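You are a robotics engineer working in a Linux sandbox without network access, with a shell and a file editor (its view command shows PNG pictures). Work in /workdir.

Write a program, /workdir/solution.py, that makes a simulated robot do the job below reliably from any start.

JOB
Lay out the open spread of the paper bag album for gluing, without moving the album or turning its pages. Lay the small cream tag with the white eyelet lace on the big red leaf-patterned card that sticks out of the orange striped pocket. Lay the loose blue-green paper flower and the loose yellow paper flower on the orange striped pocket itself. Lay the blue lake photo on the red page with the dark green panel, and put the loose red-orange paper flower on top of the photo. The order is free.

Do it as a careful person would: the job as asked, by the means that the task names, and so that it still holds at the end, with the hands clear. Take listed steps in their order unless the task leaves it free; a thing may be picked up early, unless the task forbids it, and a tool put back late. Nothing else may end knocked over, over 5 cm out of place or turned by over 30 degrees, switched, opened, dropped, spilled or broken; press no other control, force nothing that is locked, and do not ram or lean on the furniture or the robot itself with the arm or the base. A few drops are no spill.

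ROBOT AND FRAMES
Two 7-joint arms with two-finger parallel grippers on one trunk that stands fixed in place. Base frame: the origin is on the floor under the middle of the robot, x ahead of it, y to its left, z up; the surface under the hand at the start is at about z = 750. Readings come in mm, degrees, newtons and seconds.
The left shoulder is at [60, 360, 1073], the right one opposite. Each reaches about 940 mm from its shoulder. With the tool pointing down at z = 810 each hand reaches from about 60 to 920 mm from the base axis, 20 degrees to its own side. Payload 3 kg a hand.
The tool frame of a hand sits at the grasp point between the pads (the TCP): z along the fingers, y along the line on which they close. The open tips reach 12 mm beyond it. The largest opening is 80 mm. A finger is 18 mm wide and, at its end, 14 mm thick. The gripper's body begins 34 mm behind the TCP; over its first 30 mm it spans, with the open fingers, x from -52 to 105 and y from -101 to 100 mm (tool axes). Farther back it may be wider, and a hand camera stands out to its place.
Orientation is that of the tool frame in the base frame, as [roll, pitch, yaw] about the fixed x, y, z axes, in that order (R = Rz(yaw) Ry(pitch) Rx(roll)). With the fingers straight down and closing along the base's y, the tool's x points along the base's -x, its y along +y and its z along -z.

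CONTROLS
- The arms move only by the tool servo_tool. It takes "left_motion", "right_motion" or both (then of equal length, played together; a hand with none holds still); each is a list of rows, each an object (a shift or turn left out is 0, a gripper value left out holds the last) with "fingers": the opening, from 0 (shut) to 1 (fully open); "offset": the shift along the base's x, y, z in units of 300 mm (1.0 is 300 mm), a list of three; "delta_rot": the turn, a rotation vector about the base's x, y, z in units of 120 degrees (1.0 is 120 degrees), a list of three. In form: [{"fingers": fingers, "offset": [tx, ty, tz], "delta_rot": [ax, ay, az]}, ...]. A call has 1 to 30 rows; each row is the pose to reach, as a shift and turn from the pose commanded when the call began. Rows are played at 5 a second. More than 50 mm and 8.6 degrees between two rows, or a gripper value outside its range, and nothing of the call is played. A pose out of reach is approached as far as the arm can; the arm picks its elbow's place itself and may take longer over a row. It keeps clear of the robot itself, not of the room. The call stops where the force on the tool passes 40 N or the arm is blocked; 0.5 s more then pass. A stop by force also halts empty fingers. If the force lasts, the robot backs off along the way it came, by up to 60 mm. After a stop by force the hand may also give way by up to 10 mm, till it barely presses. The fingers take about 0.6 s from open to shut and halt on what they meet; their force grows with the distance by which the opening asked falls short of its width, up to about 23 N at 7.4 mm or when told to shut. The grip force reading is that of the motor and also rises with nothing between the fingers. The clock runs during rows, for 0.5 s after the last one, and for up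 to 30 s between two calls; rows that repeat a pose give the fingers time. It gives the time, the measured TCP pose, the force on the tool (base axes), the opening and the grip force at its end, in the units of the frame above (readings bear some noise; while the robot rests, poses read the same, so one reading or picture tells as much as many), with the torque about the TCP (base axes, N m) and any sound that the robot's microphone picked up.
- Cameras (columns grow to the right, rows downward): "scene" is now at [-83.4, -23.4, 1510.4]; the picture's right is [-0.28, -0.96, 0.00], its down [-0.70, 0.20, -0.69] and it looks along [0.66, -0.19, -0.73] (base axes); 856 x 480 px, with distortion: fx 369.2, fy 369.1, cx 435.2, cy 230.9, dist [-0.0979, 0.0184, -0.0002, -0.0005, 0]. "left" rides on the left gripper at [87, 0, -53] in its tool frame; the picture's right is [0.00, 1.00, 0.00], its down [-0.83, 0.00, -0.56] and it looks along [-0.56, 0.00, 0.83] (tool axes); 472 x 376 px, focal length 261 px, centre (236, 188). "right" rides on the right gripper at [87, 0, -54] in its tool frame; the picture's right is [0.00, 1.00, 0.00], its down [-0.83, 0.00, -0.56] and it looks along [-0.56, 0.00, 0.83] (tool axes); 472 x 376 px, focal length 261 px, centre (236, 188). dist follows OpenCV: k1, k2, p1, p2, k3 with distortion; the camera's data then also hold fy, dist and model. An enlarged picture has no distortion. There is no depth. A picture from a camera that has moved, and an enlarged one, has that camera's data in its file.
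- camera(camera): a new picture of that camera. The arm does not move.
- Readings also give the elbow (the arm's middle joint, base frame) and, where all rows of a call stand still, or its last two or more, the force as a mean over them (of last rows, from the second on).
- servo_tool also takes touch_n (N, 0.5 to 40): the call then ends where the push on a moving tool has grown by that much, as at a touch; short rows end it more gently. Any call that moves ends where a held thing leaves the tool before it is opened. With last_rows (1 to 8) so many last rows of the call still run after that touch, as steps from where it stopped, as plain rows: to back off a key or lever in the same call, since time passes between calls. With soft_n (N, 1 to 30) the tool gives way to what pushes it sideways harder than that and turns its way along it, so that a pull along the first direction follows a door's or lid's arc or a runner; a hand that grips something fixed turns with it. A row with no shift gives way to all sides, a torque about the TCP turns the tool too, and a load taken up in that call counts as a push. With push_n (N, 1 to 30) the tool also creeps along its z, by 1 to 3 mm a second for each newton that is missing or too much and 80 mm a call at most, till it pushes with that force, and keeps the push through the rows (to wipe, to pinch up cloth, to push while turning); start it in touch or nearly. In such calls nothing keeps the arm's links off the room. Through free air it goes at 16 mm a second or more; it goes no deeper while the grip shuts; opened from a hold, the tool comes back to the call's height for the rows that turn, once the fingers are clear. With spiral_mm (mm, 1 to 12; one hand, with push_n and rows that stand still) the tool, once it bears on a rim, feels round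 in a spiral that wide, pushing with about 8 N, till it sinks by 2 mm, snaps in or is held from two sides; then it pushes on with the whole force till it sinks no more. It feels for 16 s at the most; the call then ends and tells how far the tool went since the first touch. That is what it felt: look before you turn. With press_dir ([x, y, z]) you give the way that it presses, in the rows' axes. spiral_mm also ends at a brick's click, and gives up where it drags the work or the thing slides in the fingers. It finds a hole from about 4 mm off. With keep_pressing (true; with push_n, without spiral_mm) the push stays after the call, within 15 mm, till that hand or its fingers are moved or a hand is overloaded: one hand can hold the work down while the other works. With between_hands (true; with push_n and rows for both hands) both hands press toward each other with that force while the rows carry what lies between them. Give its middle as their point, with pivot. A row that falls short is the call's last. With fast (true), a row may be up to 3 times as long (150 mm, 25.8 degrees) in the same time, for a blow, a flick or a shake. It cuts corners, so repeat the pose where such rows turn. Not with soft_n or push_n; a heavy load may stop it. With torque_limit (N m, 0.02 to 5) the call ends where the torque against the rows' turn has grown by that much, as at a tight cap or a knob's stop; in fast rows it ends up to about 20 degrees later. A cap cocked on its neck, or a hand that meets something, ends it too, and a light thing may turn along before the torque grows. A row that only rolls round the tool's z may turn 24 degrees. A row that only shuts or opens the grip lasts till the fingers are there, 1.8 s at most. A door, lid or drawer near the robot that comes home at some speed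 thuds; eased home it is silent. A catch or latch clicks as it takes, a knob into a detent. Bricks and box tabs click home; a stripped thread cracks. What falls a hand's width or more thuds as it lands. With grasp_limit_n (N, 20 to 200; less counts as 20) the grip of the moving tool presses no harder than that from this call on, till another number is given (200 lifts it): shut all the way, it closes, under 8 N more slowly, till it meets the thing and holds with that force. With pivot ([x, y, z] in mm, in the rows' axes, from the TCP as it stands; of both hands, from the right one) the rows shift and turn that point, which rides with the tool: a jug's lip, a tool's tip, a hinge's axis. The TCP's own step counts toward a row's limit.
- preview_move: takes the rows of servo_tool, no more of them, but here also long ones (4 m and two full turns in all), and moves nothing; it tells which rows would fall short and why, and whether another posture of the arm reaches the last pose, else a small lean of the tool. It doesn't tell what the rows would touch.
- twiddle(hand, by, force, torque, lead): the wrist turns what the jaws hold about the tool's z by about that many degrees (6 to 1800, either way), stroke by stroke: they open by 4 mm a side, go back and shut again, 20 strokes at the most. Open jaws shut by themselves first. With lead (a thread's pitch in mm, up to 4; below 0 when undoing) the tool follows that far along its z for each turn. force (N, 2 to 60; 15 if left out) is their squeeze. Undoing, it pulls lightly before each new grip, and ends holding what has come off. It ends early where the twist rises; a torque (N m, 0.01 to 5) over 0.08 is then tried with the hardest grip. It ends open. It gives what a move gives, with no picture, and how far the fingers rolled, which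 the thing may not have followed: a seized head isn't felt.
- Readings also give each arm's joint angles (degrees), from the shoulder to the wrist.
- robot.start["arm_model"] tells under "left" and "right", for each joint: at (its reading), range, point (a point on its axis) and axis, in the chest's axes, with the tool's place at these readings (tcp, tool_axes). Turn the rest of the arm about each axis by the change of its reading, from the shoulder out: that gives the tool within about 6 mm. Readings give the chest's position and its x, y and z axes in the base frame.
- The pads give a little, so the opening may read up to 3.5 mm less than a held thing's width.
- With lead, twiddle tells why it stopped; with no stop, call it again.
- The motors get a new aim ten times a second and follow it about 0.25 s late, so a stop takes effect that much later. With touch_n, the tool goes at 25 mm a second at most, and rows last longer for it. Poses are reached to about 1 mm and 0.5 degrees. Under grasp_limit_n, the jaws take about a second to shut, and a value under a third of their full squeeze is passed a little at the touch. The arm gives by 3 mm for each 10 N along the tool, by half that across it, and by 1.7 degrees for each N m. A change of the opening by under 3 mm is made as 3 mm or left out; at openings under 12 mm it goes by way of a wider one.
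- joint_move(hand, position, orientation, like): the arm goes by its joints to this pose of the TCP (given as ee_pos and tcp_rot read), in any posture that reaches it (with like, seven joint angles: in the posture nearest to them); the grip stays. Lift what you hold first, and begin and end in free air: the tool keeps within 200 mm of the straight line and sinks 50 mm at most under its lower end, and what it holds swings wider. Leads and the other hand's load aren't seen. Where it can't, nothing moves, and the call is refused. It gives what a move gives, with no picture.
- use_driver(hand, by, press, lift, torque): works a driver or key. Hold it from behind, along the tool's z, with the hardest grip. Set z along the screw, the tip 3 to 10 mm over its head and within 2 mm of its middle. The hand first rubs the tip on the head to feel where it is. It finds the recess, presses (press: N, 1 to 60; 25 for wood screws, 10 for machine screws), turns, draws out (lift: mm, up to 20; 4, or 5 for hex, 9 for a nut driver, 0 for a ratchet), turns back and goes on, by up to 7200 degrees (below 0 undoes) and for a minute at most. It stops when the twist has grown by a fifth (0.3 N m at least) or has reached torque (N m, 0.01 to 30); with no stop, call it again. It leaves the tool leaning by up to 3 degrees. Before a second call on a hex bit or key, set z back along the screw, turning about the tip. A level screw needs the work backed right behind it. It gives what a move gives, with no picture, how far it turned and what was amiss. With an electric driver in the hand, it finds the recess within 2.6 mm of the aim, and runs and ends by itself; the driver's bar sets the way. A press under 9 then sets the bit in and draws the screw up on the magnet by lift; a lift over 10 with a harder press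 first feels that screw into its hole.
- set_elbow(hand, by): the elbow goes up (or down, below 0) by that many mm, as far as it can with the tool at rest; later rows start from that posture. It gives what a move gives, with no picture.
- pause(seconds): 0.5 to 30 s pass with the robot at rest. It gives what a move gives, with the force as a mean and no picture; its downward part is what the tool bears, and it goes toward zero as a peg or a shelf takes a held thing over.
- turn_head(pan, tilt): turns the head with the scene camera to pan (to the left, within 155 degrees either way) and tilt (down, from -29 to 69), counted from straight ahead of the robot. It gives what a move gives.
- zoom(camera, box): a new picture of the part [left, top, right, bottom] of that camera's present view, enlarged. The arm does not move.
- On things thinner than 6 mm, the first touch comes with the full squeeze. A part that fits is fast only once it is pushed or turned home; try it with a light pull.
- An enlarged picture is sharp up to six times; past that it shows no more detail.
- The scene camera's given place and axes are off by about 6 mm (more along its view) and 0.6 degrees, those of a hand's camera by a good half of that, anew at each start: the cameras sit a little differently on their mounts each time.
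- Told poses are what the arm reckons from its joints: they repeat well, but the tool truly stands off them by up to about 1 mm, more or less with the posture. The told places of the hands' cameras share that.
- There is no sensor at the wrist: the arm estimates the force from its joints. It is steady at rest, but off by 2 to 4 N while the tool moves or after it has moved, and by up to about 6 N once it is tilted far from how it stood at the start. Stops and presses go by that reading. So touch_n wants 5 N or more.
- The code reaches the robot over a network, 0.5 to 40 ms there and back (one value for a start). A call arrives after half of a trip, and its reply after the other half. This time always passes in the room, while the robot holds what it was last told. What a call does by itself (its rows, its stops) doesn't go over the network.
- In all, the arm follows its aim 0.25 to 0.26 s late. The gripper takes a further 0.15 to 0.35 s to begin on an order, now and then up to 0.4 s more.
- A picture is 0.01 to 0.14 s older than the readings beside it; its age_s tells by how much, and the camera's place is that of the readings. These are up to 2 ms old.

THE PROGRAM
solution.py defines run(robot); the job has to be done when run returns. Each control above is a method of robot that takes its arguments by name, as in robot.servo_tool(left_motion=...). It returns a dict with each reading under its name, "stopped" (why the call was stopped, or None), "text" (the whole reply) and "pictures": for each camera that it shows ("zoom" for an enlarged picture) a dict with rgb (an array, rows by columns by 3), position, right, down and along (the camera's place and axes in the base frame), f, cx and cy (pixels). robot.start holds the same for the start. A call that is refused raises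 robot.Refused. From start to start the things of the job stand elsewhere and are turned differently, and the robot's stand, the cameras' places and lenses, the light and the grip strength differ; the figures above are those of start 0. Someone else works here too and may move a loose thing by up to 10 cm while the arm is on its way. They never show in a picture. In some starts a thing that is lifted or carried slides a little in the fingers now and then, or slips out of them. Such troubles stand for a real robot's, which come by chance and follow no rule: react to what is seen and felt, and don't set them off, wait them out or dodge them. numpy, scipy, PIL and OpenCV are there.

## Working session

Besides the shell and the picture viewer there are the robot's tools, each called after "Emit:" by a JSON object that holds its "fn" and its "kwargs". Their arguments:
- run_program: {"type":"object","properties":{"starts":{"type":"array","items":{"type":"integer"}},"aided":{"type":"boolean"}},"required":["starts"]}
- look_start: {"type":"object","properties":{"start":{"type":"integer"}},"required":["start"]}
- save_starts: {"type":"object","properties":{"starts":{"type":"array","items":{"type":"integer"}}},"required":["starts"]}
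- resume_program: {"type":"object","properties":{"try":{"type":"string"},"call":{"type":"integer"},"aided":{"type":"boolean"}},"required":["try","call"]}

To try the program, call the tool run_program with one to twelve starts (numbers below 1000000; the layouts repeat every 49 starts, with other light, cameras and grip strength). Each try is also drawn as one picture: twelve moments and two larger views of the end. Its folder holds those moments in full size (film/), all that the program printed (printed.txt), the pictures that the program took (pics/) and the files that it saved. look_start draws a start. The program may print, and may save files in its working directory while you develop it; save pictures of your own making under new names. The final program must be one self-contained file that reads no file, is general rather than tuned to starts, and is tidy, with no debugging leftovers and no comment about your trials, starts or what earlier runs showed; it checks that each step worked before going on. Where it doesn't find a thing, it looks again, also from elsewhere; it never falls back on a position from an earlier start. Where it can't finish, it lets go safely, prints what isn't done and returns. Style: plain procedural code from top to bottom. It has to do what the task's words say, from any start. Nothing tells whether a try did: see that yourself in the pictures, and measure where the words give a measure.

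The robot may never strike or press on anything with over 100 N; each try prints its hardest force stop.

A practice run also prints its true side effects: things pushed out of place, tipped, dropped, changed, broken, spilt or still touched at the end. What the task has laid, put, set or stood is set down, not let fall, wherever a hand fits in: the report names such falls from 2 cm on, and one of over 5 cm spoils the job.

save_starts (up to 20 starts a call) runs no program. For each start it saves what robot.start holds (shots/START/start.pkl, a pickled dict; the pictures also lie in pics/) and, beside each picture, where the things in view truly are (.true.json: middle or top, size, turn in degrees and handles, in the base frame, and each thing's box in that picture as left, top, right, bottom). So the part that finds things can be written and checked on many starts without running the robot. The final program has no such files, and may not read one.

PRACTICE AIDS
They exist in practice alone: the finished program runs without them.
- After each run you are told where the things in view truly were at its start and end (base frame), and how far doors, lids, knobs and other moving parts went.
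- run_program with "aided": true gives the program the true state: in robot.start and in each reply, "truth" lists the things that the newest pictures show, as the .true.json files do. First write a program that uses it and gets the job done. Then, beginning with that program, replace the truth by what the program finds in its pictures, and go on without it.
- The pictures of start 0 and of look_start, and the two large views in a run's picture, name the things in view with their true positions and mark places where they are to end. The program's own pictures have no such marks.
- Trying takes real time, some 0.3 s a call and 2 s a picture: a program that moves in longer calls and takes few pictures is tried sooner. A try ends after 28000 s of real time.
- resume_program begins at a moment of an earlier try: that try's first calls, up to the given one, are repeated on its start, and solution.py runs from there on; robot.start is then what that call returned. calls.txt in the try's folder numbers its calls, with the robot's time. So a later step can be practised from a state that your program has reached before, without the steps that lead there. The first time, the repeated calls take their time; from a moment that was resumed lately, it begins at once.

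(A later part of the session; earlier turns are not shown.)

Emit:
{"fn": "resume_program", "kwargs": {"try": "044_start45", "call": 114}}

```text
start 45: the program crashed; ended at 184 s after 8 calls; force stops 1, the hardest at 40 N; side effects: none; picture: runs/046_start45/film.png
truly, at the start (base frame, mm): paper flower middle [446.0, -97.0, 752.0], turned 173.0 degrees; striped album page middle [710.0, -133.0, 782.0], turned to -0.0 degrees (shut 0.0, open 180.0); lace tag middle [436.0, -353.0, 751.0], turned 178.0 degrees; floral pull-out card middle [754.0, -212.0, 784.0], turned -66.0 degrees; old lake photo middle [461.0, 296.0, 750.0], turned -84.0 degrees; red album page middle [644.0, 13.0, 766.0], turned to 180.5 degrees (shut 0.0, open 180.0); paper flower middle [346.0, -151.0, 752.0], turned 140.0 degrees; paper flower middle [468.0, 58.0, 752.0], turned 29.0 degrees; album tie middle [659.0, -257.0, 753.0]; eyelet lace middle [382.0, -354.0, 754.0], its own corners [[409.0, -340.0, 759.0], [359.0, -336.0, 754.0], [353.0, -365.0, 755.0], [409.0, -370.0, 757.0]], 72% lying open; album tie middle [678.0, -280.0, 753.0]; grid craft mat middle [709.0, -279.0, 751.0], turned -90.0 degrees; olive album page middle [707.0, -133.0, 773.0], turned to -0.0 degrees (shut 0.0, open 180.0); brown album page middle [708.0, -133.0, 764.0], turned to -0.0 degrees (shut 0.0, open 180.0); paper bag album middle [706.0, -130.0, 767.0], turned -66.0 degrees; journal card middle [635.0, 29.0, 766.0], turned 114.0 degrees
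truly, at the end (base frame, mm): paper flower middle [731.0, -113.0, 790.0], turned 159.0 degrees; striped album page middle [710.0, -133.0, 782.0], turned to -0.0 degrees (shut 0.0, open 180.0); lace tag middle [741.0, -195.0, 786.0], turned -154.0 degrees; floral pull-out card middle [754.0, -212.0, 784.0], turned -66.0 degrees; old lake photo middle [279.0, 32.0, 750.0], turned 0.0 degrees; red album page middle [644.0, 13.0, 766.0], turned to 180.5 degrees (shut 0.0, open 180.0); paper flower middle [686.0, -133.0, 790.0], turned 124.0 degrees; paper flower middle [468.0, 58.0, 752.0], turned 29.0 degrees; rubber stamp middle [575.0, -575.0, 764.0], turned -84.0 degrees; rubber stamp middle [635.0, -572.0, 764.0], turned -95.0 degrees; embosser crank middle [597.0, -840.0, 867.0], turned to 0.0 degrees (shut 0.0, open 1800.0); ink pad lid middle [725.0, -575.0, 764.0], turned -90.0 degrees; journal card middle [635.0, 29.0, 766.0], turned 114.0 degrees; ink pad middle [725.0, -575.0, 757.0], turned -90.0 degrees; album cover middle [642.0, 13.0, 756.0], turned to 180.5 degrees (shut 0.0, open 180.0); embosser pressure plate middle [699.0, -747.0, 790.0], turned to -0.0 degrees (shut 0.0, open 105.0)
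truly, parts that move: striped album page turns from 0 (shut) to 180 (open) degrees: -0 at the start, -0 to -0 on the way, -0 at the end; red album page turns from 0 (shut) to 180 (open) degrees: 180.5 at the start, 180.5 to 180.5 on the way, 180.5 at the end; olive album page turns from 0 (shut) to 180 (open) degrees: -0 at the start, -0 to -0 on the way, -0 at the end; brown album page turns from 0 (shut) to 180 (open) degrees: -0 at the start, -0 to -0 on the way, -0 at the end; album cover turns from 0 (shut) to 180 (open) degrees: 180.5 at the start, 180.5 to 180.5 on the way, 180.5 at the end; hole punch lever turns from 0 (shut) to 22 (open) degrees: -0 at the start, -0 to -0 on the way, -0 at the end; embosser crank turns from 0 (shut) to 1800 (open) degrees: 0 at the start, 0 to 0 on the way, 0 at the end; embosser pressure plate turns from 0 (shut) to 105 (open) degrees: -0 at the start, -0 to -0 on the way, -0 at the end
ld fall short: row 2, 3 (row 2: the arm would meet the robot's body; short by 10.0 mm and 0.0 degrees; no clear posture reaches the last pose from here; it does with the tool turned by [0.0, 30.0, 0.0] degrees about the base axes)
279 32 0 46 [237.  32. 787.] left hand would fall short: row 3 (row 3: the arm would meet the robot's body; short by 28.0 mm and 0.0 degrees; no clear posture reaches the last pose from here; it does with the tool turned by [0.0, 15.0, 0.0] degrees about the base axes)
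279 32 0 54 [242.  32. 785.] left hand would fall short: row 3 (row 3: the arm would meet the robot's body; short by 15.0 mm and 0.0 degrees; no clear posture reaches the last pose from here; it does with the tool turned by [0.0, 15.0, 0.0] degrees about the base axes)
279 -40 0 38 [232. -40. 788.] left hand would fall short: row 2, 3 (row 2: the arm would meet the robot's body; short by 10.0 mm and 0.0 degrees; no clear posture reaches the last pose from here; it does with the tool turned by [0.0, 30.0, 0.0] degrees about the base axes)
279 100 0 38 [232. 100. 788.] left hand would fall short: row 2, 3 (row 2: the arm would meet the robot's body; short by 10.0 mm and 0.0 degrees; no clear posture reaches the last pose from here; it does with the tool turned by [0.0, 30.0, 0.0] degrees about the base axes)
279 32 -20 38 [235.  48. 788.] left hand would fall short: row 2, 3 (row 2: the arm would meet the robot's body; short by 10.0 mm and 0.0 degrees; no clear posture reaches the last pose from here; it does with the tool turned by [10.0, 28.0, 0.0] degrees about the base axes)
279 32 20 38 [235.  16. 788.] left hand would fall short: row 2, 3 (row 2: the arm would meet the robot's body; short by 10.0 mm and 0.0 degrees; no clear posture reaches the last pose from here; it does with the tool turned by [-10.0, 28.0, 0.0] degrees about the base axes)
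279 32 -35 38 [240.  59. 788.] left hand would fall short: row 2, 3 (row 2: the arm would meet the robot's body; short by 10.0 mm and 0.0 degrees; no clear posture reaches the last pose from here; it does with the tool turned by [9.0, 12.0, 0.0] degrees about the base axes)
Traceback (most recent call last):
  File "solution.py", line 1122, in run
    raise RuntimeError("probe only")
RuntimeError: probe only
```

```bash
cd /workdir && ls && wc -l dev/*.py && cat dev/p1.py
```

```text
dev
pics
runs
shots
solution.py
start0
tmp
    22 dev/c1.py
    26 dev/c2.py
    15 dev/dbg.py
    16 dev/drop.py
    18 dev/e1.py
    32 dev/e2.py
    30 dev/e3.py
    64 dev/e4.py
    27 dev/e5.py
     5 dev/ed.py
     5 dev/judge.py
    28 dev/kin.py
    74 dev/lib0.py
     8 dev/off.py
   196 dev/old_motion.py
   270 dev/p1.py
   196 dev/p1_motion.py
   402 dev/p2.py
   417 dev/p3.py
     7 dev/st.py
    37 dev/t1.py
    13 dev/t10.py
     9 dev/t11.py
     5 dev/t12.py
    17 dev/t13.py
    14 dev/t14.py
    11 dev/t15.py
    16 dev/t16.py
    16 dev/t17.py
    12 dev/t18.py
    27 dev/t2.py
    27 dev/t3.py
    12 dev/t4.py
    28 dev/t5.py
    17 dev/t6.py
    55 dev/t7.py
    11 dev/t8.py
    10 dev/t9.py
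    15 dev/tr.py
    28 dev/vis.py
     2 dev/x0.py
    32 dev/x1.py
    17 dev/x2.py
  2289 total
"""Lay out the paper bag album: the tag on the card, two flowers on the pocket, the photo and a flower on the red page.

Lengths are in mm and angles in degrees, in the robot's base frame.
"""
from contextlib import suppress

import cv2
import numpy as np
from scipy.spatial.transform import Rotation

TABLE = 750.0
TIP = 12.0
UP = np.array([0.0, 0.0, 1.0])
SIDE = {"left": 1, "right": -1}

TAG, PHOTO, BLUE, YELLOW, RED = "tag", "photo", "blue-green flower", "yellow flower", "red-orange flower"
# The thin tag comes last, as setting the photo down rocks the album.
ORDER = (BLUE, YELLOW, PHOTO, RED, TAG)

# The album's surfaces: their heights, and their extents along and across the spine from the pocket's middle.
POCKET_TOP, CARD_TOP, PAGE_TOP = 788.0, 785.0, 768.5
POCKET = ((-78, 78), (-38, 38))
CARD = ((-72, 74), (-140, -42))
PAGE = ((-78, 78), (80, 220))
COVERS = ((-80, 85), (-95, 225))
POCKET_TO_SPINE = ((-80, 80), (-38, 70))
STRIPED_SIDE = ((-80, 98), (-195, 70))
RED_SIDE = ((-80, 82), (70, 243))

# The corners of the part of the table that is searched for the album.
ALBUM_AREA = ((450, -550), (1080, 550))

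# Where along the table's edge the left hand takes the photo, and how far inside the edge its middle stays.
SCOOP_Y, SCOOP_INSET = 20.0, 13.0

# How far from the tag's middle its lace is pinched, and how far the fingertips reach over the photo's faces.
PINCH, LAP = 54.0, 24.0

state = {}


class Trouble(Exception):
    """A step did not work; the caller looks again and decides how to go on."""


# ---------------------------------------------------------------- geometry

def heading(degrees):
    return np.array([np.cos(np.radians(degrees)), np.sin(np.radians(degrees))])


def bearing(vector):
    return float(np.degrees(np.arctan2(vector[1], vector[0])))


def wrap(angle, middle=0.0, period=360.0):
    return (angle - middle + period / 2) % period - period / 2 + middle


def apart(one, other):
    return float(np.linalg.norm(np.asarray(one)[:2] - np.asarray(other)[:2]))


def turn(axis, degrees):
    x, y, z = axis
    cross = np.array([[0, -z, y], [z, 0, -x], [-y, x, 0]])
    angle = np.radians(degrees)
    return np.eye(3) + np.sin(angle) * cross + (1 - np.cos(angle)) * cross @ cross


def pose(xy, z, yaw, lean=0.0, toward=None):
    """A tool pose: fingers down and camera facing along yaw, then tipped by lean so that they point along toward."""
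    return np.array([xy[0], xy[1], z, yaw, *(lean * heading(yaw if toward is None else toward))], float)


def moved(aim, x=0.0, y=0.0, z=0.0):
    return aim + [x, y, z, 0, 0, 0]


def tipping(tilt):
    return Rotation.from_rotvec([tilt[1], -tilt[0], 0], degrees=True).as_matrix()


def axes_of(aim):
    return tipping(aim[4:]) @ turn(UP, aim[3]) @ np.diag([-1.0, 1.0, -1.0])


def tip_depth(lean):
    """How far the lowest corner of a fingertip lies below the TCP."""
    return TIP * np.cos(np.radians(lean)) + 9 * abs(np.sin(np.radians(lean)))


def from_album(along, across):
    album = state["album"]
    return album["middle"] + along * album["along"] + across * album["across"]


def to_album(xy):
    album = state["album"]
    offset = np.asarray(xy)[..., :2] - album["middle"]
    return offset @ album["along"], offset @ album["across"]


def inset(xy, area):
    """How far a point lies inside an area of the album; below 0 it is outside."""
    along, across = to_album(xy)
    return np.min([along - area[0][0], area[0][1] - along, across - area[1][0], area[1][1] - across], axis=0)


# ---------------------------------------------------------------- the arms

def other_hand(hand):
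    return "left" if hand == "right" else "right"


def shoulder(hand):
    start = state["robot"].start
    return np.array(start["arm_model"][hand]["point"][0]) + start["chest position"]


def azimuth(hand, xy):
    return bearing(np.asarray(xy)[:2] - shoulder(hand)[:2])


def unwound(hand, aim):
    """The same pose, with its yaw counted the way that the wrist can turn."""
    return np.r_[aim[:3], wrap(aim[3], azimuth(hand, aim) - SIDE[hand] * 45), aim[4:]]


def forward(hand, joints):
    """Tool position and axes, and each joint's point and axis, at these joint readings."""
    start = state["robot"].start
    model = start["arm_model"][hand]
    rotation, shift, points, axes = np.eye(3), np.array(start["chest position"]), [], []
    for angle, zero, point, axis in zip(joints, model["at"], model["point"], model["axis"]):
        points.append(rotation @ point + shift)
        axes.append(rotation @ axis / np.linalg.norm(axis))
        step = turn(axes[-1], angle - zero)
        rotation, shift = step @ rotation, step @ (shift - points[-1]) + points[-1]
    tip = rotation @ model["tcp"] + shift
    return tip, rotation @ np.transpose(model["tool_axes"]), np.array(points), np.array(axes)


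def posture(hand, aim):
    """Joint angles for a pose, with the elbow up and well inside the joints' ranges, or None."""
    low, high = np.transpose(state["robot"].start["arm_model"][hand]["range"])
    low, high = low + 6, high - 6
    low[3] = 40
    facing = azimuth(hand, aim)
    roll = SIDE[hand] * (facing - unwound(hand, aim)[3])
    joints = np.clip([-SIDE[hand] * facing, 30, 0, 110, 0, 40, -roll], low, high)
    wanted = axes_of(aim)
    for _ in range(40):
        tip, rotation, points, axes = forward(hand, joints)
        error = np.r_[aim[:3] - tip, 200 * Rotation.from_matrix(wanted @ rotation.T).as_rotvec()]
        if np.linalg.norm(error) < 1.0:
            return joints
        jacobian = np.vstack([np.cross(axes, tip - points).T, 200 * axes.T])
        weighted = jacobian * [1, 1, 0.1, 1, 1, 1, 1]
        step = np.degrees(weighted.T @ np.linalg.solve(jacobian @ weighted.T + 100 * np.eye(6), error))
        joints = np.clip(joints + step * min(1.0, 15 / np.abs(step).max()), low, high)
    return None


def reaches(hand, *aims):
    return all(apart(aim, shoulder(hand)) < 920 and posture(hand, aim) is not None for aim in aims)


def hand_pose(hand):
    rotation = Rotation.from_euler("xyz", state["now"][hand + "_tcp_rot"], degrees=True).as_matrix()
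    tilt = np.degrees(np.arccos(np.clip(-rotation[2, 2], -1, 1))) * heading(bearing(rotation[:, 2]))
    yaw = bearing(-(tipping(tilt).T @ rotation)[:, 0])
    return unwound(hand, np.r_[state["now"][hand + "_ee_pos"], yaw, tilt])


def opening(hand):
    return state["now"][hand + "_gripper_width"]


def servo(hand, aims, widths=None, **options):
    """Play poses, each with its opening if there are any, as rows; gives the reason for a stop, or None."""
    for first in range(0, len(aims), 30):
        origin, rows = hand_pose(hand), []
        for index, aim in enumerate(aims[first:first + 30], first):
            spin = Rotation.from_matrix(axes_of(aim) @ axes_of(origin).T).as_rotvec(degrees=True)
            rows.append({"offset": ((aim - origin)[:3] / 300).tolist(), "delta_rot": (spin / 120).tolist()})
            if widths is not None:
                rows[-1]["fingers"] = float(widths[index] / 80)
        state["now"] = state["robot"].servo_tool(**{hand + "_motion": rows}, **options)
        trace(hand)
        stopped = state["now"]["stopped"]
        if stopped and "left the tool" in stopped:
            state["fell"].add(state.pop("holding", (hand, None))[1])
            raise Trouble("it slipped out of the fingers")
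        if stopped:
            return stopped
    return None


def track(hand, way, step, swing):
    """Poses from where the hand is through those of way, at most step and swing apart."""
    aims, origin = [], hand_pose(hand)
    for aim in way:
        change = unwound(hand, aim) - origin
        angle = abs(change[3]) + np.linalg.norm(change[4:])
        count = int(np.ceil(max(np.linalg.norm(change[:3]) / step, angle / swing, 1)))
        aims += [origin + change * (index + 1) / count for index in range(count)]
        origin = origin + change
    return aims


def make_sure(hand, aim, stopped):
    if stopped:
        raise Trouble(stopped)
    if np.linalg.norm((hand_pose(hand) - aim)[:3]) > 9:
        raise Trouble("the %s hand fell short of its aim" % hand)


def move(hand, *way, step=25.0, swing=7.0, width=None, **options):
    """Move through way and make sure that the hand got there."""
    aims = track(hand, way, step, swing)
    make_sure(hand, way[-1], servo(hand, aims, None if width is None else [width] * len(aims), **options))


def set_fingers(hand, width, **options):
    state["now"] = state["robot"].servo_tool(**{hand + "_motion": [{"fingers": width / 80}]}, **options)
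    trace(hand)


def feel_down(hand, aim, above=4.0, below=6.0, step=0.5):
    """Sink slowly till the hand or its load touches down near the height of aim; gives the pose reached."""
    for _ in range(3):
        stopped = servo(hand, track(hand, [moved(aim, z=-below)], step, 2.0), touch_n=5)
        if not stopped or hand_pose(hand)[2] < aim[2] + above:
            return hand_pose(hand)
    raise Trouble("something lies under the %s hand" % hand)


def rise(hand, height):
    """Lift the hand straight up, drawing a stretched arm in and a folded one out as it goes."""
    now = hand_pose(hand)
    if now[2] < height - 5:
        distance = apart(now, shoulder(hand))
        ease = heading(azimuth(hand, now)) * np.clip(np.clip(distance, 350, 780) - distance, -40, 40)
        first = moved(now, z=min(25, height - now[2]))
        servo(hand, track(hand, [first, moved(now, *ease, height - now[2])], 25.0, 7.0))


def fly(hand, aim):
    """Take the empty hand through free air to a pose, in a known posture of the arm."""
    joints = posture(hand, aim)
    if joints is None:
        raise Trouble("the %s hand cannot reach %s" % (hand, np.round(aim[:3])))
    rise(hand, 880)
    orientation = Rotation.from_matrix(axes_of(aim)).as_euler("xyz", degrees=True)
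    with suppress(state["robot"].Refused):
        state["now"] = state["robot"].joint_move(
            hand=hand, position=aim[:3].tolist(), orientation=orientation.tolist(), like=joints.tolist())
        trace(hand)
    if np.linalg.norm((hand_pose(hand) - aim)[:3]) > 9 or abs(wrap(hand_pose(hand)[3] - aim[3])) > 5:
        move(hand, aim)


def park(hand):
    """Hold the hand high at its own side, out of the cameras' and the other hand's way."""
    aim = pose((400, SIDE[hand] * 540), 1020, SIDE[hand] * 25)
    if np.linalg.norm((hand_pose(hand) - aim)[:3]) > 10:
        fly(hand, aim)
```

```bash
cd /workdir && cat dev/p3.py
```

```text
# ---------------------------------------------------------------- planning

def in_place(name, things):
    thing = things.get(name)
    if thing is None or thing["on"] == TABLE:
        return False
    if name == TAG:
        return inset(thing["at"], CARD) > 15
    if name == PHOTO:
        return inset(thing["at"], PAGE) > 22
    if name == RED:
        if not in_place(PHOTO, things):
            return False
        offset, yaw = thing["at"] - things[PHOTO]["at"], things[PHOTO]["yaw"]
        return abs(offset @ heading(yaw)) < 37 and abs(offset @ heading(yaw + 90)) < 24
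    other = things.get(YELLOW if name == BLUE else BLUE)
    return inset(thing["at"], POCKET) > 13 and not (name == YELLOW and other and apart(other["at"], thing["at"]) < 37)


def goals_for(name, things):
    """Places on the album for the tag or a flower, as (point, height), the best first."""
    if name == TAG:
        return [(from_album(along, -94), CARD_TOP) for along in (4, -6, -16)]
    if name == RED:
        return [(things[PHOTO]["at"], PAGE_TOP + 0.5)]
    other = things.get(YELLOW if name == BLUE else BLUE)
    if other is None or inset(other["at"], POCKET) < -10:
        return [(from_album(along, -3), POCKET_TOP) for along in (26, 16, 6, -4)]
    taken = to_album(other["at"])[0]
    spots = [along for along in (taken - 52, taken + 52, taken - 46, taken + 46) if abs(along) < 59]
    return [(from_album(along, -3), POCKET_TOP) for along in spots]


def to_path(xy, photo):
    """How far a point is from the way that the photo will slide."""
    corner = np.array([state["edge"] + 75, SCOOP_Y])
    way = np.vstack([np.linspace(photo["at"], corner, 40), np.linspace(corner, corner - [65, 0], 5)])
    return np.linalg.norm(way - xy, axis=1).min()


def free_spots(name, things):
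    """Clear places on the table that both hands reach, off the photo's way, as (point, height)."""
    spots = [np.array([state["edge"] + x, y]) for y in (-110, -40, 30, 100, -180, 170, -250)
             for x in (130, 190, 240 if name == TAG else 80)]
    others = [(thing["at"], 115 if other in (TAG, PHOTO) else 70) for other, thing in things.items() if other != name]
    sliding = PHOTO in things and things[PHOTO]["on"] == TABLE
    return [(spot, TABLE) for spot in spots
            if all(apart(spot, place) > room + 25 * (name == TAG) for place, room in others)
            and inset(spot, COVERS) < -70 and not (sliding and name == RED and to_path(spot, things[PHOTO]) < 115)]


def finger_room(name, things, aim):
    """The least distance from the open fingers and the dipping camera to anything else that stands up."""
    fingers = [aim[:2] + side * heading(aim[3] + 90) for side in (-34, 34)]
    rooms = [25.0]
    for other, thing in things.items():
        if other not in (name, PHOTO):
            middle, radius = (thing["lace"], 42) if other == TAG else (thing["at"], 30)
            rooms += [apart(finger, middle) - radius for finger in fingers]
    if things[name]["on"] == TABLE:
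        rooms += [-inset(finger, COVERS) - 12 for finger in fingers]
        if aim[4:] @ heading(aim[3]) > 3:
            rooms.append(-inset(aim[:2] - 105 * heading(aim[3]), COVERS) - 45)
    return min(rooms)


def flower_grasp(hand, name, things):
    """The most upright pose over a flower that is in reach and leaves the fingers room."""
    thing = things[name]
    options = []
    for spin in range(-90, 91, 15):
        yaw = azimuth(hand, thing["at"]) + spin
        for lean in (0, -6, 6, -12, 12, -20):
            xy = thing["at"] - TIP * np.sin(np.radians(lean)) * heading(yaw)
            aim = pose(xy, thing["on"] + tip_depth(lean) + 0.5, yaw, lean)
            options.append((min(finger_room(name, things, aim), 10) - abs(spin) / 30 - abs(lean) / 2, aim))
    options.sort(key=lambda option: -option[0])
    return next((aim for _, aim in options[:50] if reaches(hand, aim, moved(aim, z=50))), None)


def laying_yaw(hand, xy, height, leeway):
    """Away from the shoulder; over the album, within leeway of the spine's direction."""
    spine = bearing(state["album"]["along"])
    return azimuth(hand, xy) if height == TABLE else spine + np.clip(wrap(azimuth(hand, xy) - spine), -leeway, leeway)


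def flower_release(hand, goals):
    """The pose that lays a flower on the best goal within reach, and what it costs."""
    for limit in (20, 25, 30):
        for rank, (xy, height) in enumerate(goals):
            yaw = laying_yaw(hand, xy, height, 25)
            for lean in range(0, 11 if height == TABLE else limit + 1, 5):
                aim = pose(xy - lean / 6 * heading(yaw), height + tip_depth(lean) + 2 + lean / 10, yaw, lean)
                if reaches(hand, moved(aim, *(6 * heading(yaw)), 30)):
                    return aim, lean + 6 * rank
    return None, np.inf


def tag_grasp(hand, tag, roll):
    for lean in (0, -8, 8, -15, 15):
        aim = pose(tag["lace"], tag["on"] + tip_depth(lean) + 1, tag["yaw"] + roll, lean)
        if reaches(hand, aim, moved(aim, z=50)):
            return aim
    return None


def tag_release(hand, goals, roll):
    """The poses that set the hanging tag's tip down and draw it back till it lies flat, and what they cost."""
    for limit in (20, 25, 30):
        for rank, (xy, height) in enumerate(goals):
            yaw = laying_yaw(hand, xy, height, 15)
            for lean in range(0, 11 if height == TABLE else limit + 1, 5):
                way = [pose(xy + ahead * heading(yaw), height + tip_depth(lean) + up, yaw + roll, lean, yaw)
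                       for ahead, up in ((8, 98), (4, 80), (-22, 60), (-42, 34), (-53, 12), (-55, 5))]
                if reaches(hand, moved(way[0], *(6 * heading(yaw))), way[-1]):
                    return way, lean + 6 * rank
    return None, np.inf


def plan(hand, name, things, goals):
    """How one hand would take the tag or a flower and lay it on one of the goals, or None."""
    if name != TAG:
        release, cost = flower_release(hand, goals)
        grasp = None if release is None else flower_grasp(hand, name, things)
        if grasp is None:
            return None
        return {"hand": hand, "grasp": grasp, "release": [release], "cost": cost + 2 * np.linalg.norm(grasp[4:])}
    options = []
    for roll in (0, 180):
        grasp = tag_grasp(hand, things[TAG], roll)
        release, cost = (None, np.inf) if grasp is None else tag_release(hand, goals, roll)
        if release is not None:
            cost += 3 * np.linalg.norm(grasp[4:]) + roll / 9
            options.append({"hand": hand, "grasp": grasp, "release": release, "cost": cost})
    return min(options, key=lambda option: option["cost"], default=None)


def best_plan(name, things, goals):
    options = [option for option in (plan(hand, name, things, goals) for hand in SIDE) if option]
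    return min(options, default=None,
               key=lambda option: option["cost"] + apart(option["grasp"], shoulder(option["hand"])) / 100)


# ---------------------------------------------------------------- the tag and the flowers

def unmoved(seen, thing):
    """Whether another look found a thing in the same place, turned the same way."""
    if seen is None:
        return False
    return apart(seen["at"], thing["at"]) < 9 and abs(wrap(seen.get("yaw", 0) - thing.get("yaw", 0), 0, 180)) < 10


def hover_over(name, things, goals, chosen):
    """Look at a thing from above, come down, and see that it still lies between the open fingers."""
    hand = chosen["hand"]
    park(other_hand(hand))
    for again in range(4):
        before, yaw = things[name], chosen["grasp"][3]
        # The camera sees little of what lies behind the fingers, so they stand over the rear part of the tag.
        rear = min(before["at"], before.get("lace", before["at"]), key=lambda xy: xy @ heading(yaw))
        fly(hand, lookout(hand, rear, before["on"] + 130, yaw))
        thing = things[name] = look_around(hand, name, before) or (before if before["on"] != TABLE else None)
        chosen = thing and plan(hand, name, things, goals)
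        if not chosen:
            raise Trouble("it is no longer where the %s hand can take it" % hand)
        if apart(before["at"], thing["at"]) > 30:
            continue
        move(hand, moved(chosen["grasp"], z=75), moved(chosen["grasp"], z=28), width=46 if name == TAG else 52)
        if apart(before["at"], thing["at"]) < 5 * again or unmoved(look_closely(hand, name, thing), thing):
            return chosen
    raise Trouble("it does not stay in one place")


def pick_up(name, chosen):
    """Touch the surface beside a flower or the tag's lace with the fingertips and shut them there."""
    hand, grasp = chosen["hand"], chosen["grasp"]
    state["handled"].add(name)
    move(hand, moved(grasp, z=7), step=10)
    touch = feel_down(hand, grasp)
    for lift in (0.8, 1.6, 2.4) if name == TAG else (0.3, 1.0, 1.5):
        move(hand, np.r_[grasp[:2], touch[2] + lift, grasp[3:]])
        set_fingers(hand, 0, grasp_limit_n=200 if name == TAG else 20)
        if not state["now"]["stopped"]:
            break
    state["holding"] = (hand, name)
    if not holds(hand, name):
        raise Trouble("the fingers did not catch it")


def holds(hand, name):
    low, high = (0.4, 12) if name == TAG else (26, 40)
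    return low < opening(hand) < high


def carry(hand, name, to, height):
    """Lift the load to a height and take it over to a pose."""
    now = hand_pose(hand)
    outward = heading(azimuth(hand, now)) * np.clip(345 - apart(now, shoulder(hand)), 0, 30)
    move(hand, moved(now, z=20), moved(now, *outward, max(height - now[2], 25)), step=12)
    move(hand, np.r_[to[:2], max(height, to[2]), to[3:]], step=20, swing=6)
    if name != TAG and not holds(hand, name):
        state["fell"].add(name)
        raise Trouble("it slipped out of the fingers")


def lay(name, things, goals, chosen):
    """Take the tag or a flower to one of the goals and set it down there."""
    chosen = hover_over(name, things, goals, chosen)
    hand, release = chosen["hand"], chosen["release"]
    pick_up(name, chosen)
    if name == TAG:
        carry(hand, name, release[0], POCKET_TOP + 110)
        move(hand, *release, step=8)
    else:
        carry(hand, name, release[0], max(chosen["grasp"][2], release[0][2]) + 25)
        move(hand, moved(release[0], z=6), step=10)
        servo(hand, track(hand, release, 1.0, 2.0), touch_n=5)
    set_fingers(hand, 40 if name == TAG else 46)
    del state["holding"]
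    state["fell"].discard(name)
    move(hand, moved(hand_pose(hand), z=30), step=10)


def place(name, things, aside=False):
    """Lay a thing on its goal; where no one hand can, or it is only to go aside, lay it on a free spot instead."""
    for goals in [free_spots(name, things)] if aside else [goals_for(name, things), free_spots(name, things)]:
        chosen = best_plan(name, things, goals)
        if chosen:
            note("plan", chosen)
            return lay(name, things, goals, chosen)
    raise Trouble("neither hand can move the %s" % name)


# ---------------------------------------------------------------- the photo

def drag(start, end):
    """Press both fingertips on the photo and slide it from one pose of the hand to another."""
    move("left", moved(start, z=6))
    feel_down("left", start)
    servo("left", [hand_pose("left")] * 2, push_n=12)
    aims = track("left", [np.r_[end[:2], hand_pose("left")[2], end[3:]]], 5.0, 2.5)
    for first in range(0, len(aims), 27):
        now = hand_pose("left")
        level = [np.r_[aim[:2], now[2], aim[3:]] for aim in aims[first:first + 27]]
        stopped = servo("left", [now] * 3 + level, push_n=12)
        if stopped:
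            raise Trouble(stopped)
    servo("left", track("left", [moved(hand_pose("left"), z=30)], 10.0, 2.5))


def next_drag(photo):
    """The first pose, the last pose and the opening for the photo's next slide, or None once it juts out."""
    (x, y), askew = photo["at"], wrap(photo["yaw"], 0, 180)
    edge, z = state["edge"], TABLE + TIP + 0.5
    lined_up = abs(askew) < 12 and abs(y - SCOOP_Y) < 45 and x < edge + 110
    if lined_up and abs(askew) < 6 and x < edge + SCOOP_INSET + 5:
        return None
    if lined_up or x < edge + 40:
        target = pose((edge + SCOOP_INSET + 12, y), z, 0) if lined_up else pose((edge + 87, y), z, askew)
        return pose(photo["at"] + 12 * heading(askew), z, askew), target, 40
    starts = [pose(photo["at"], z, askew + spin) for spin in (-90, 90, -270)]
    starts = [aim for aim in starts if abs(unwound("left", aim)[3] - aim[3]) < 1 and reaches("left", aim)]
    if not starts:
        raise Trouble("the photo is out of the left hand's reach")
    return min(starts, key=lambda aim: abs(aim[3] + 90)), pose((edge + 75, SCOOP_Y), z, -90), 64


def slide_to_edge(photo):
    """Slide the photo till one short side juts out over the table's edge; gives its place there."""
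    park("right")
    measure_edge()
    fly("left", lookout("left", photo["at"], TABLE + 130, wrap(photo["yaw"] - 90, -90, 180)))
    doubted = None
    for _ in range(12):
        photo = look_around("left", PHOTO, photo)
        if photo is None:
            raise Trouble("it is no longer where it was")
        slide = next_drag(photo)
        if slide is None:
            return photo
        start, end, width = slide
        move("left", moved(start, z=60), moved(start, z=35), width=width)
        if unmoved(doubted, photo) or unmoved(look_closely("left", PHOTO, photo), photo):
            drag(start, end)
        doubted, now = photo, hand_pose("left")
        move("left", lookout("left", now[:2], TABLE + 130, now[3]))
        photo = {**photo, "at": now[:2]}
    raise Trouble("the photo would not slide to the table's edge")


def edgewise(tip, toward, pitch, back):
    """The pose with one finger above the other that points along toward and down by pitch at tip, back mm away."""
    aim = pose(tip, tip[2], toward - 90, 90 - pitch, toward)
    return moved(aim, *(-back * axes_of(aim)[:, 2]))


def under_rim(foot, toward, slope, pitch, width, lap):
    """The pose whose lower finger bears the photo's raised side, lap mm from its tip, with the other side at foot."""
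    rim = foot + 102 * np.r_[-heading(toward) * np.cos(np.radians(slope)), np.sin(np.radians(slope))]
    aim = edgewise(rim, toward, pitch, TIP - lap)
    return moved(aim, *(axes_of(aim)[:, 1] * width / 2))


def hinge(foot, toward, first, last):
    """Go smoothly from one slope, pitch, width and lap of under_rim to another."""
    change = np.abs(np.subtract(last, first))
    steps = np.linspace(first, last, int(np.ceil(max(change[0] / 2.5, change[2] / 4))) + 1)
    aims = [under_rim(foot, toward, *step) for step in steps]
    make_sure("left", aims[-1], servo("left", aims, steps[:, 2]))


def scoop(photo):
    """Slip the lower finger under the photo's jutting side, tip the photo up on it and grip it by its faces."""
    toward = wrap(photo["yaw"], 0, 180)
    foot = np.r_[photo["at"] + 51 * heading(toward), TABLE + 0.5]
    ready, under = under_rim(foot, toward, 0, 38, 64, -8), under_rim(foot, toward, 0, 38, 64, LAP)
    fly("left", pose(ready[:2] + [30, 0], TABLE + 150, -90))
    move("left", moved(ready, z=70), width=80, step=20)
    move("left", ready, under, step=5, touch_n=8)
    hinge(foot, toward, (-3, 38, 80, LAP), (38, 38, 80, LAP))
    hinge(foot, toward, (38, 38, 80, LAP), (38, 38, 12, LAP))
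    set_fingers("left", 0, grasp_limit_n=200)
    state["holding"] = ("left", PHOTO)
    move("left", moved(hand_pose("left"), 15, 0, 20), step=8)
    if opening("left") > 3 or look_closely("left", PHOTO, photo):
        raise Trouble("the fingers did not catch it")


def lay_photo():
    """Stand the photo's free side on the red page, lower the held side on the lower finger and draw that away."""
    across = np.r_[state["album"]["across"], 0]
    foot, toward = np.r_[state["album"]["panel"], PAGE_TOP] - 51 * across, bearing(-across)
    standing = edgewise(foot, toward, 48, 94)
    move("left", edgewise(np.array([state["edge"] + 170, 50, TABLE + 25]), 0, 68, 94), step=20, swing=6)
    # With the elbow out to the side, the wrist stays bent all the way to the page.
    state["now"] = state["robot"].set_elbow(hand="left", by=-120)
    trace("left")
    # The photo clears the album even if it has slid to the very fingertips.
    move("left", moved(standing, *(-125 * state["album"]["along"]), 28), moved(standing, z=28), step=20, swing=6)
    move("left", moved(standing, z=17), step=4)
    touch = feel_down("left", standing, above=16, below=10, step=1)
    length = np.clip((touch[2] + 2 - PAGE_TOP) / np.sin(np.radians(48)), 84, 110)
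    foot[:2] = touch[:2] + length * axes_of(standing)[:2, 2]
    lap = 102 + TIP - length
    move("left", moved(touch, z=3), step=0.4)
    del state["holding"]
    hinge(foot, toward, (48, 48, 12, lap), (48, 48, 80, lap))
    hinge(foot, toward, (48, 48, 80, lap), (11, 54, 80, 14))
    low = hand_pose("left")
    move("left", moved(low, *(25 * across)), step=3)
    move("left", moved(low, *(55 * across + 80 * UP)))
    move("left", pose(hand_pose("left")[:2], 900, toward - 70))


def place_photo(things):
    photo = things[PHOTO]
    if photo["on"] != TABLE:
        raise Trouble("it lies askew on the album, where it cannot be taken up")
    for name, thing in things.items():
        room = min(to_path(thing[part], photo) for part in ("at", "lace") if part in thing)
        if name != PHOTO and thing["on"] == TABLE and room < 95:
            return place(name, things, aside=name == RED)
    scoop(slide_to_edge(photo))
    lay_photo()


# ---------------------------------------------------------------- the job

def let_go():
    """Set down whatever a hand still holds, open it and lift both hands clear."""
    hand, name = state.pop("holding", (None, None))
    if hand:
        state["now"] = state["robot"].pause(seconds=1)
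        if name in (TAG, PHOTO) or holds(hand, name):
            now = hand_pose(hand)
            with suppress(Trouble):
                servo(hand, track(hand, [np.r_[now[:2], TABLE + TIP, now[3:]]], 2.0, 2.0), touch_n=5)
        set_fingers(hand, 50)
    for hand in SIDE:
        with suppress(Trouble):
            rise(hand, 900)


def run(robot):
    state.clear()
    state.update({"robot": robot, "now": robot.start, "handled": set(), "fell": set(),
                  "camera error": dict.fromkeys(SIDE, np.zeros(3))})
    undone, tries, failures = list(ORDER), dict.fromkeys(ORDER, 0), dict.fromkeys(ORDER, 0)
    try:
        learn_the_place()
        for hand in SIDE:
            true_up(hand, state["first finds"])
        true_up_album()
        while True:
            things = survey()
            undone = [name for name in ORDER if not in_place(name, things) or name in state["fell"] - {PHOTO}]
            due = [name for name in undone
                   if name in things and tries[name] < 10 and (name != RED or PHOTO not in undone)]
            if not due:
                break
            name = min(due, key=lambda name: failures[name] // 2)
            tries[name] += 1
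            try:
                if name == PHOTO:
                    place_photo(things)
                else:
                    place(name, things)
            except (Trouble, robot.Refused) as trouble:
                print("%s: %s" % (name, trouble))
                failures[name] += 1
                let_go()
        park("left")
        park("right")
    except (Trouble, robot.Refused) as trouble:
        print("Stopped: %s" % trouble)
        let_go()
    print("Not done: " + ", ".join(undone) if undone else "All five things lie in their places.")
```

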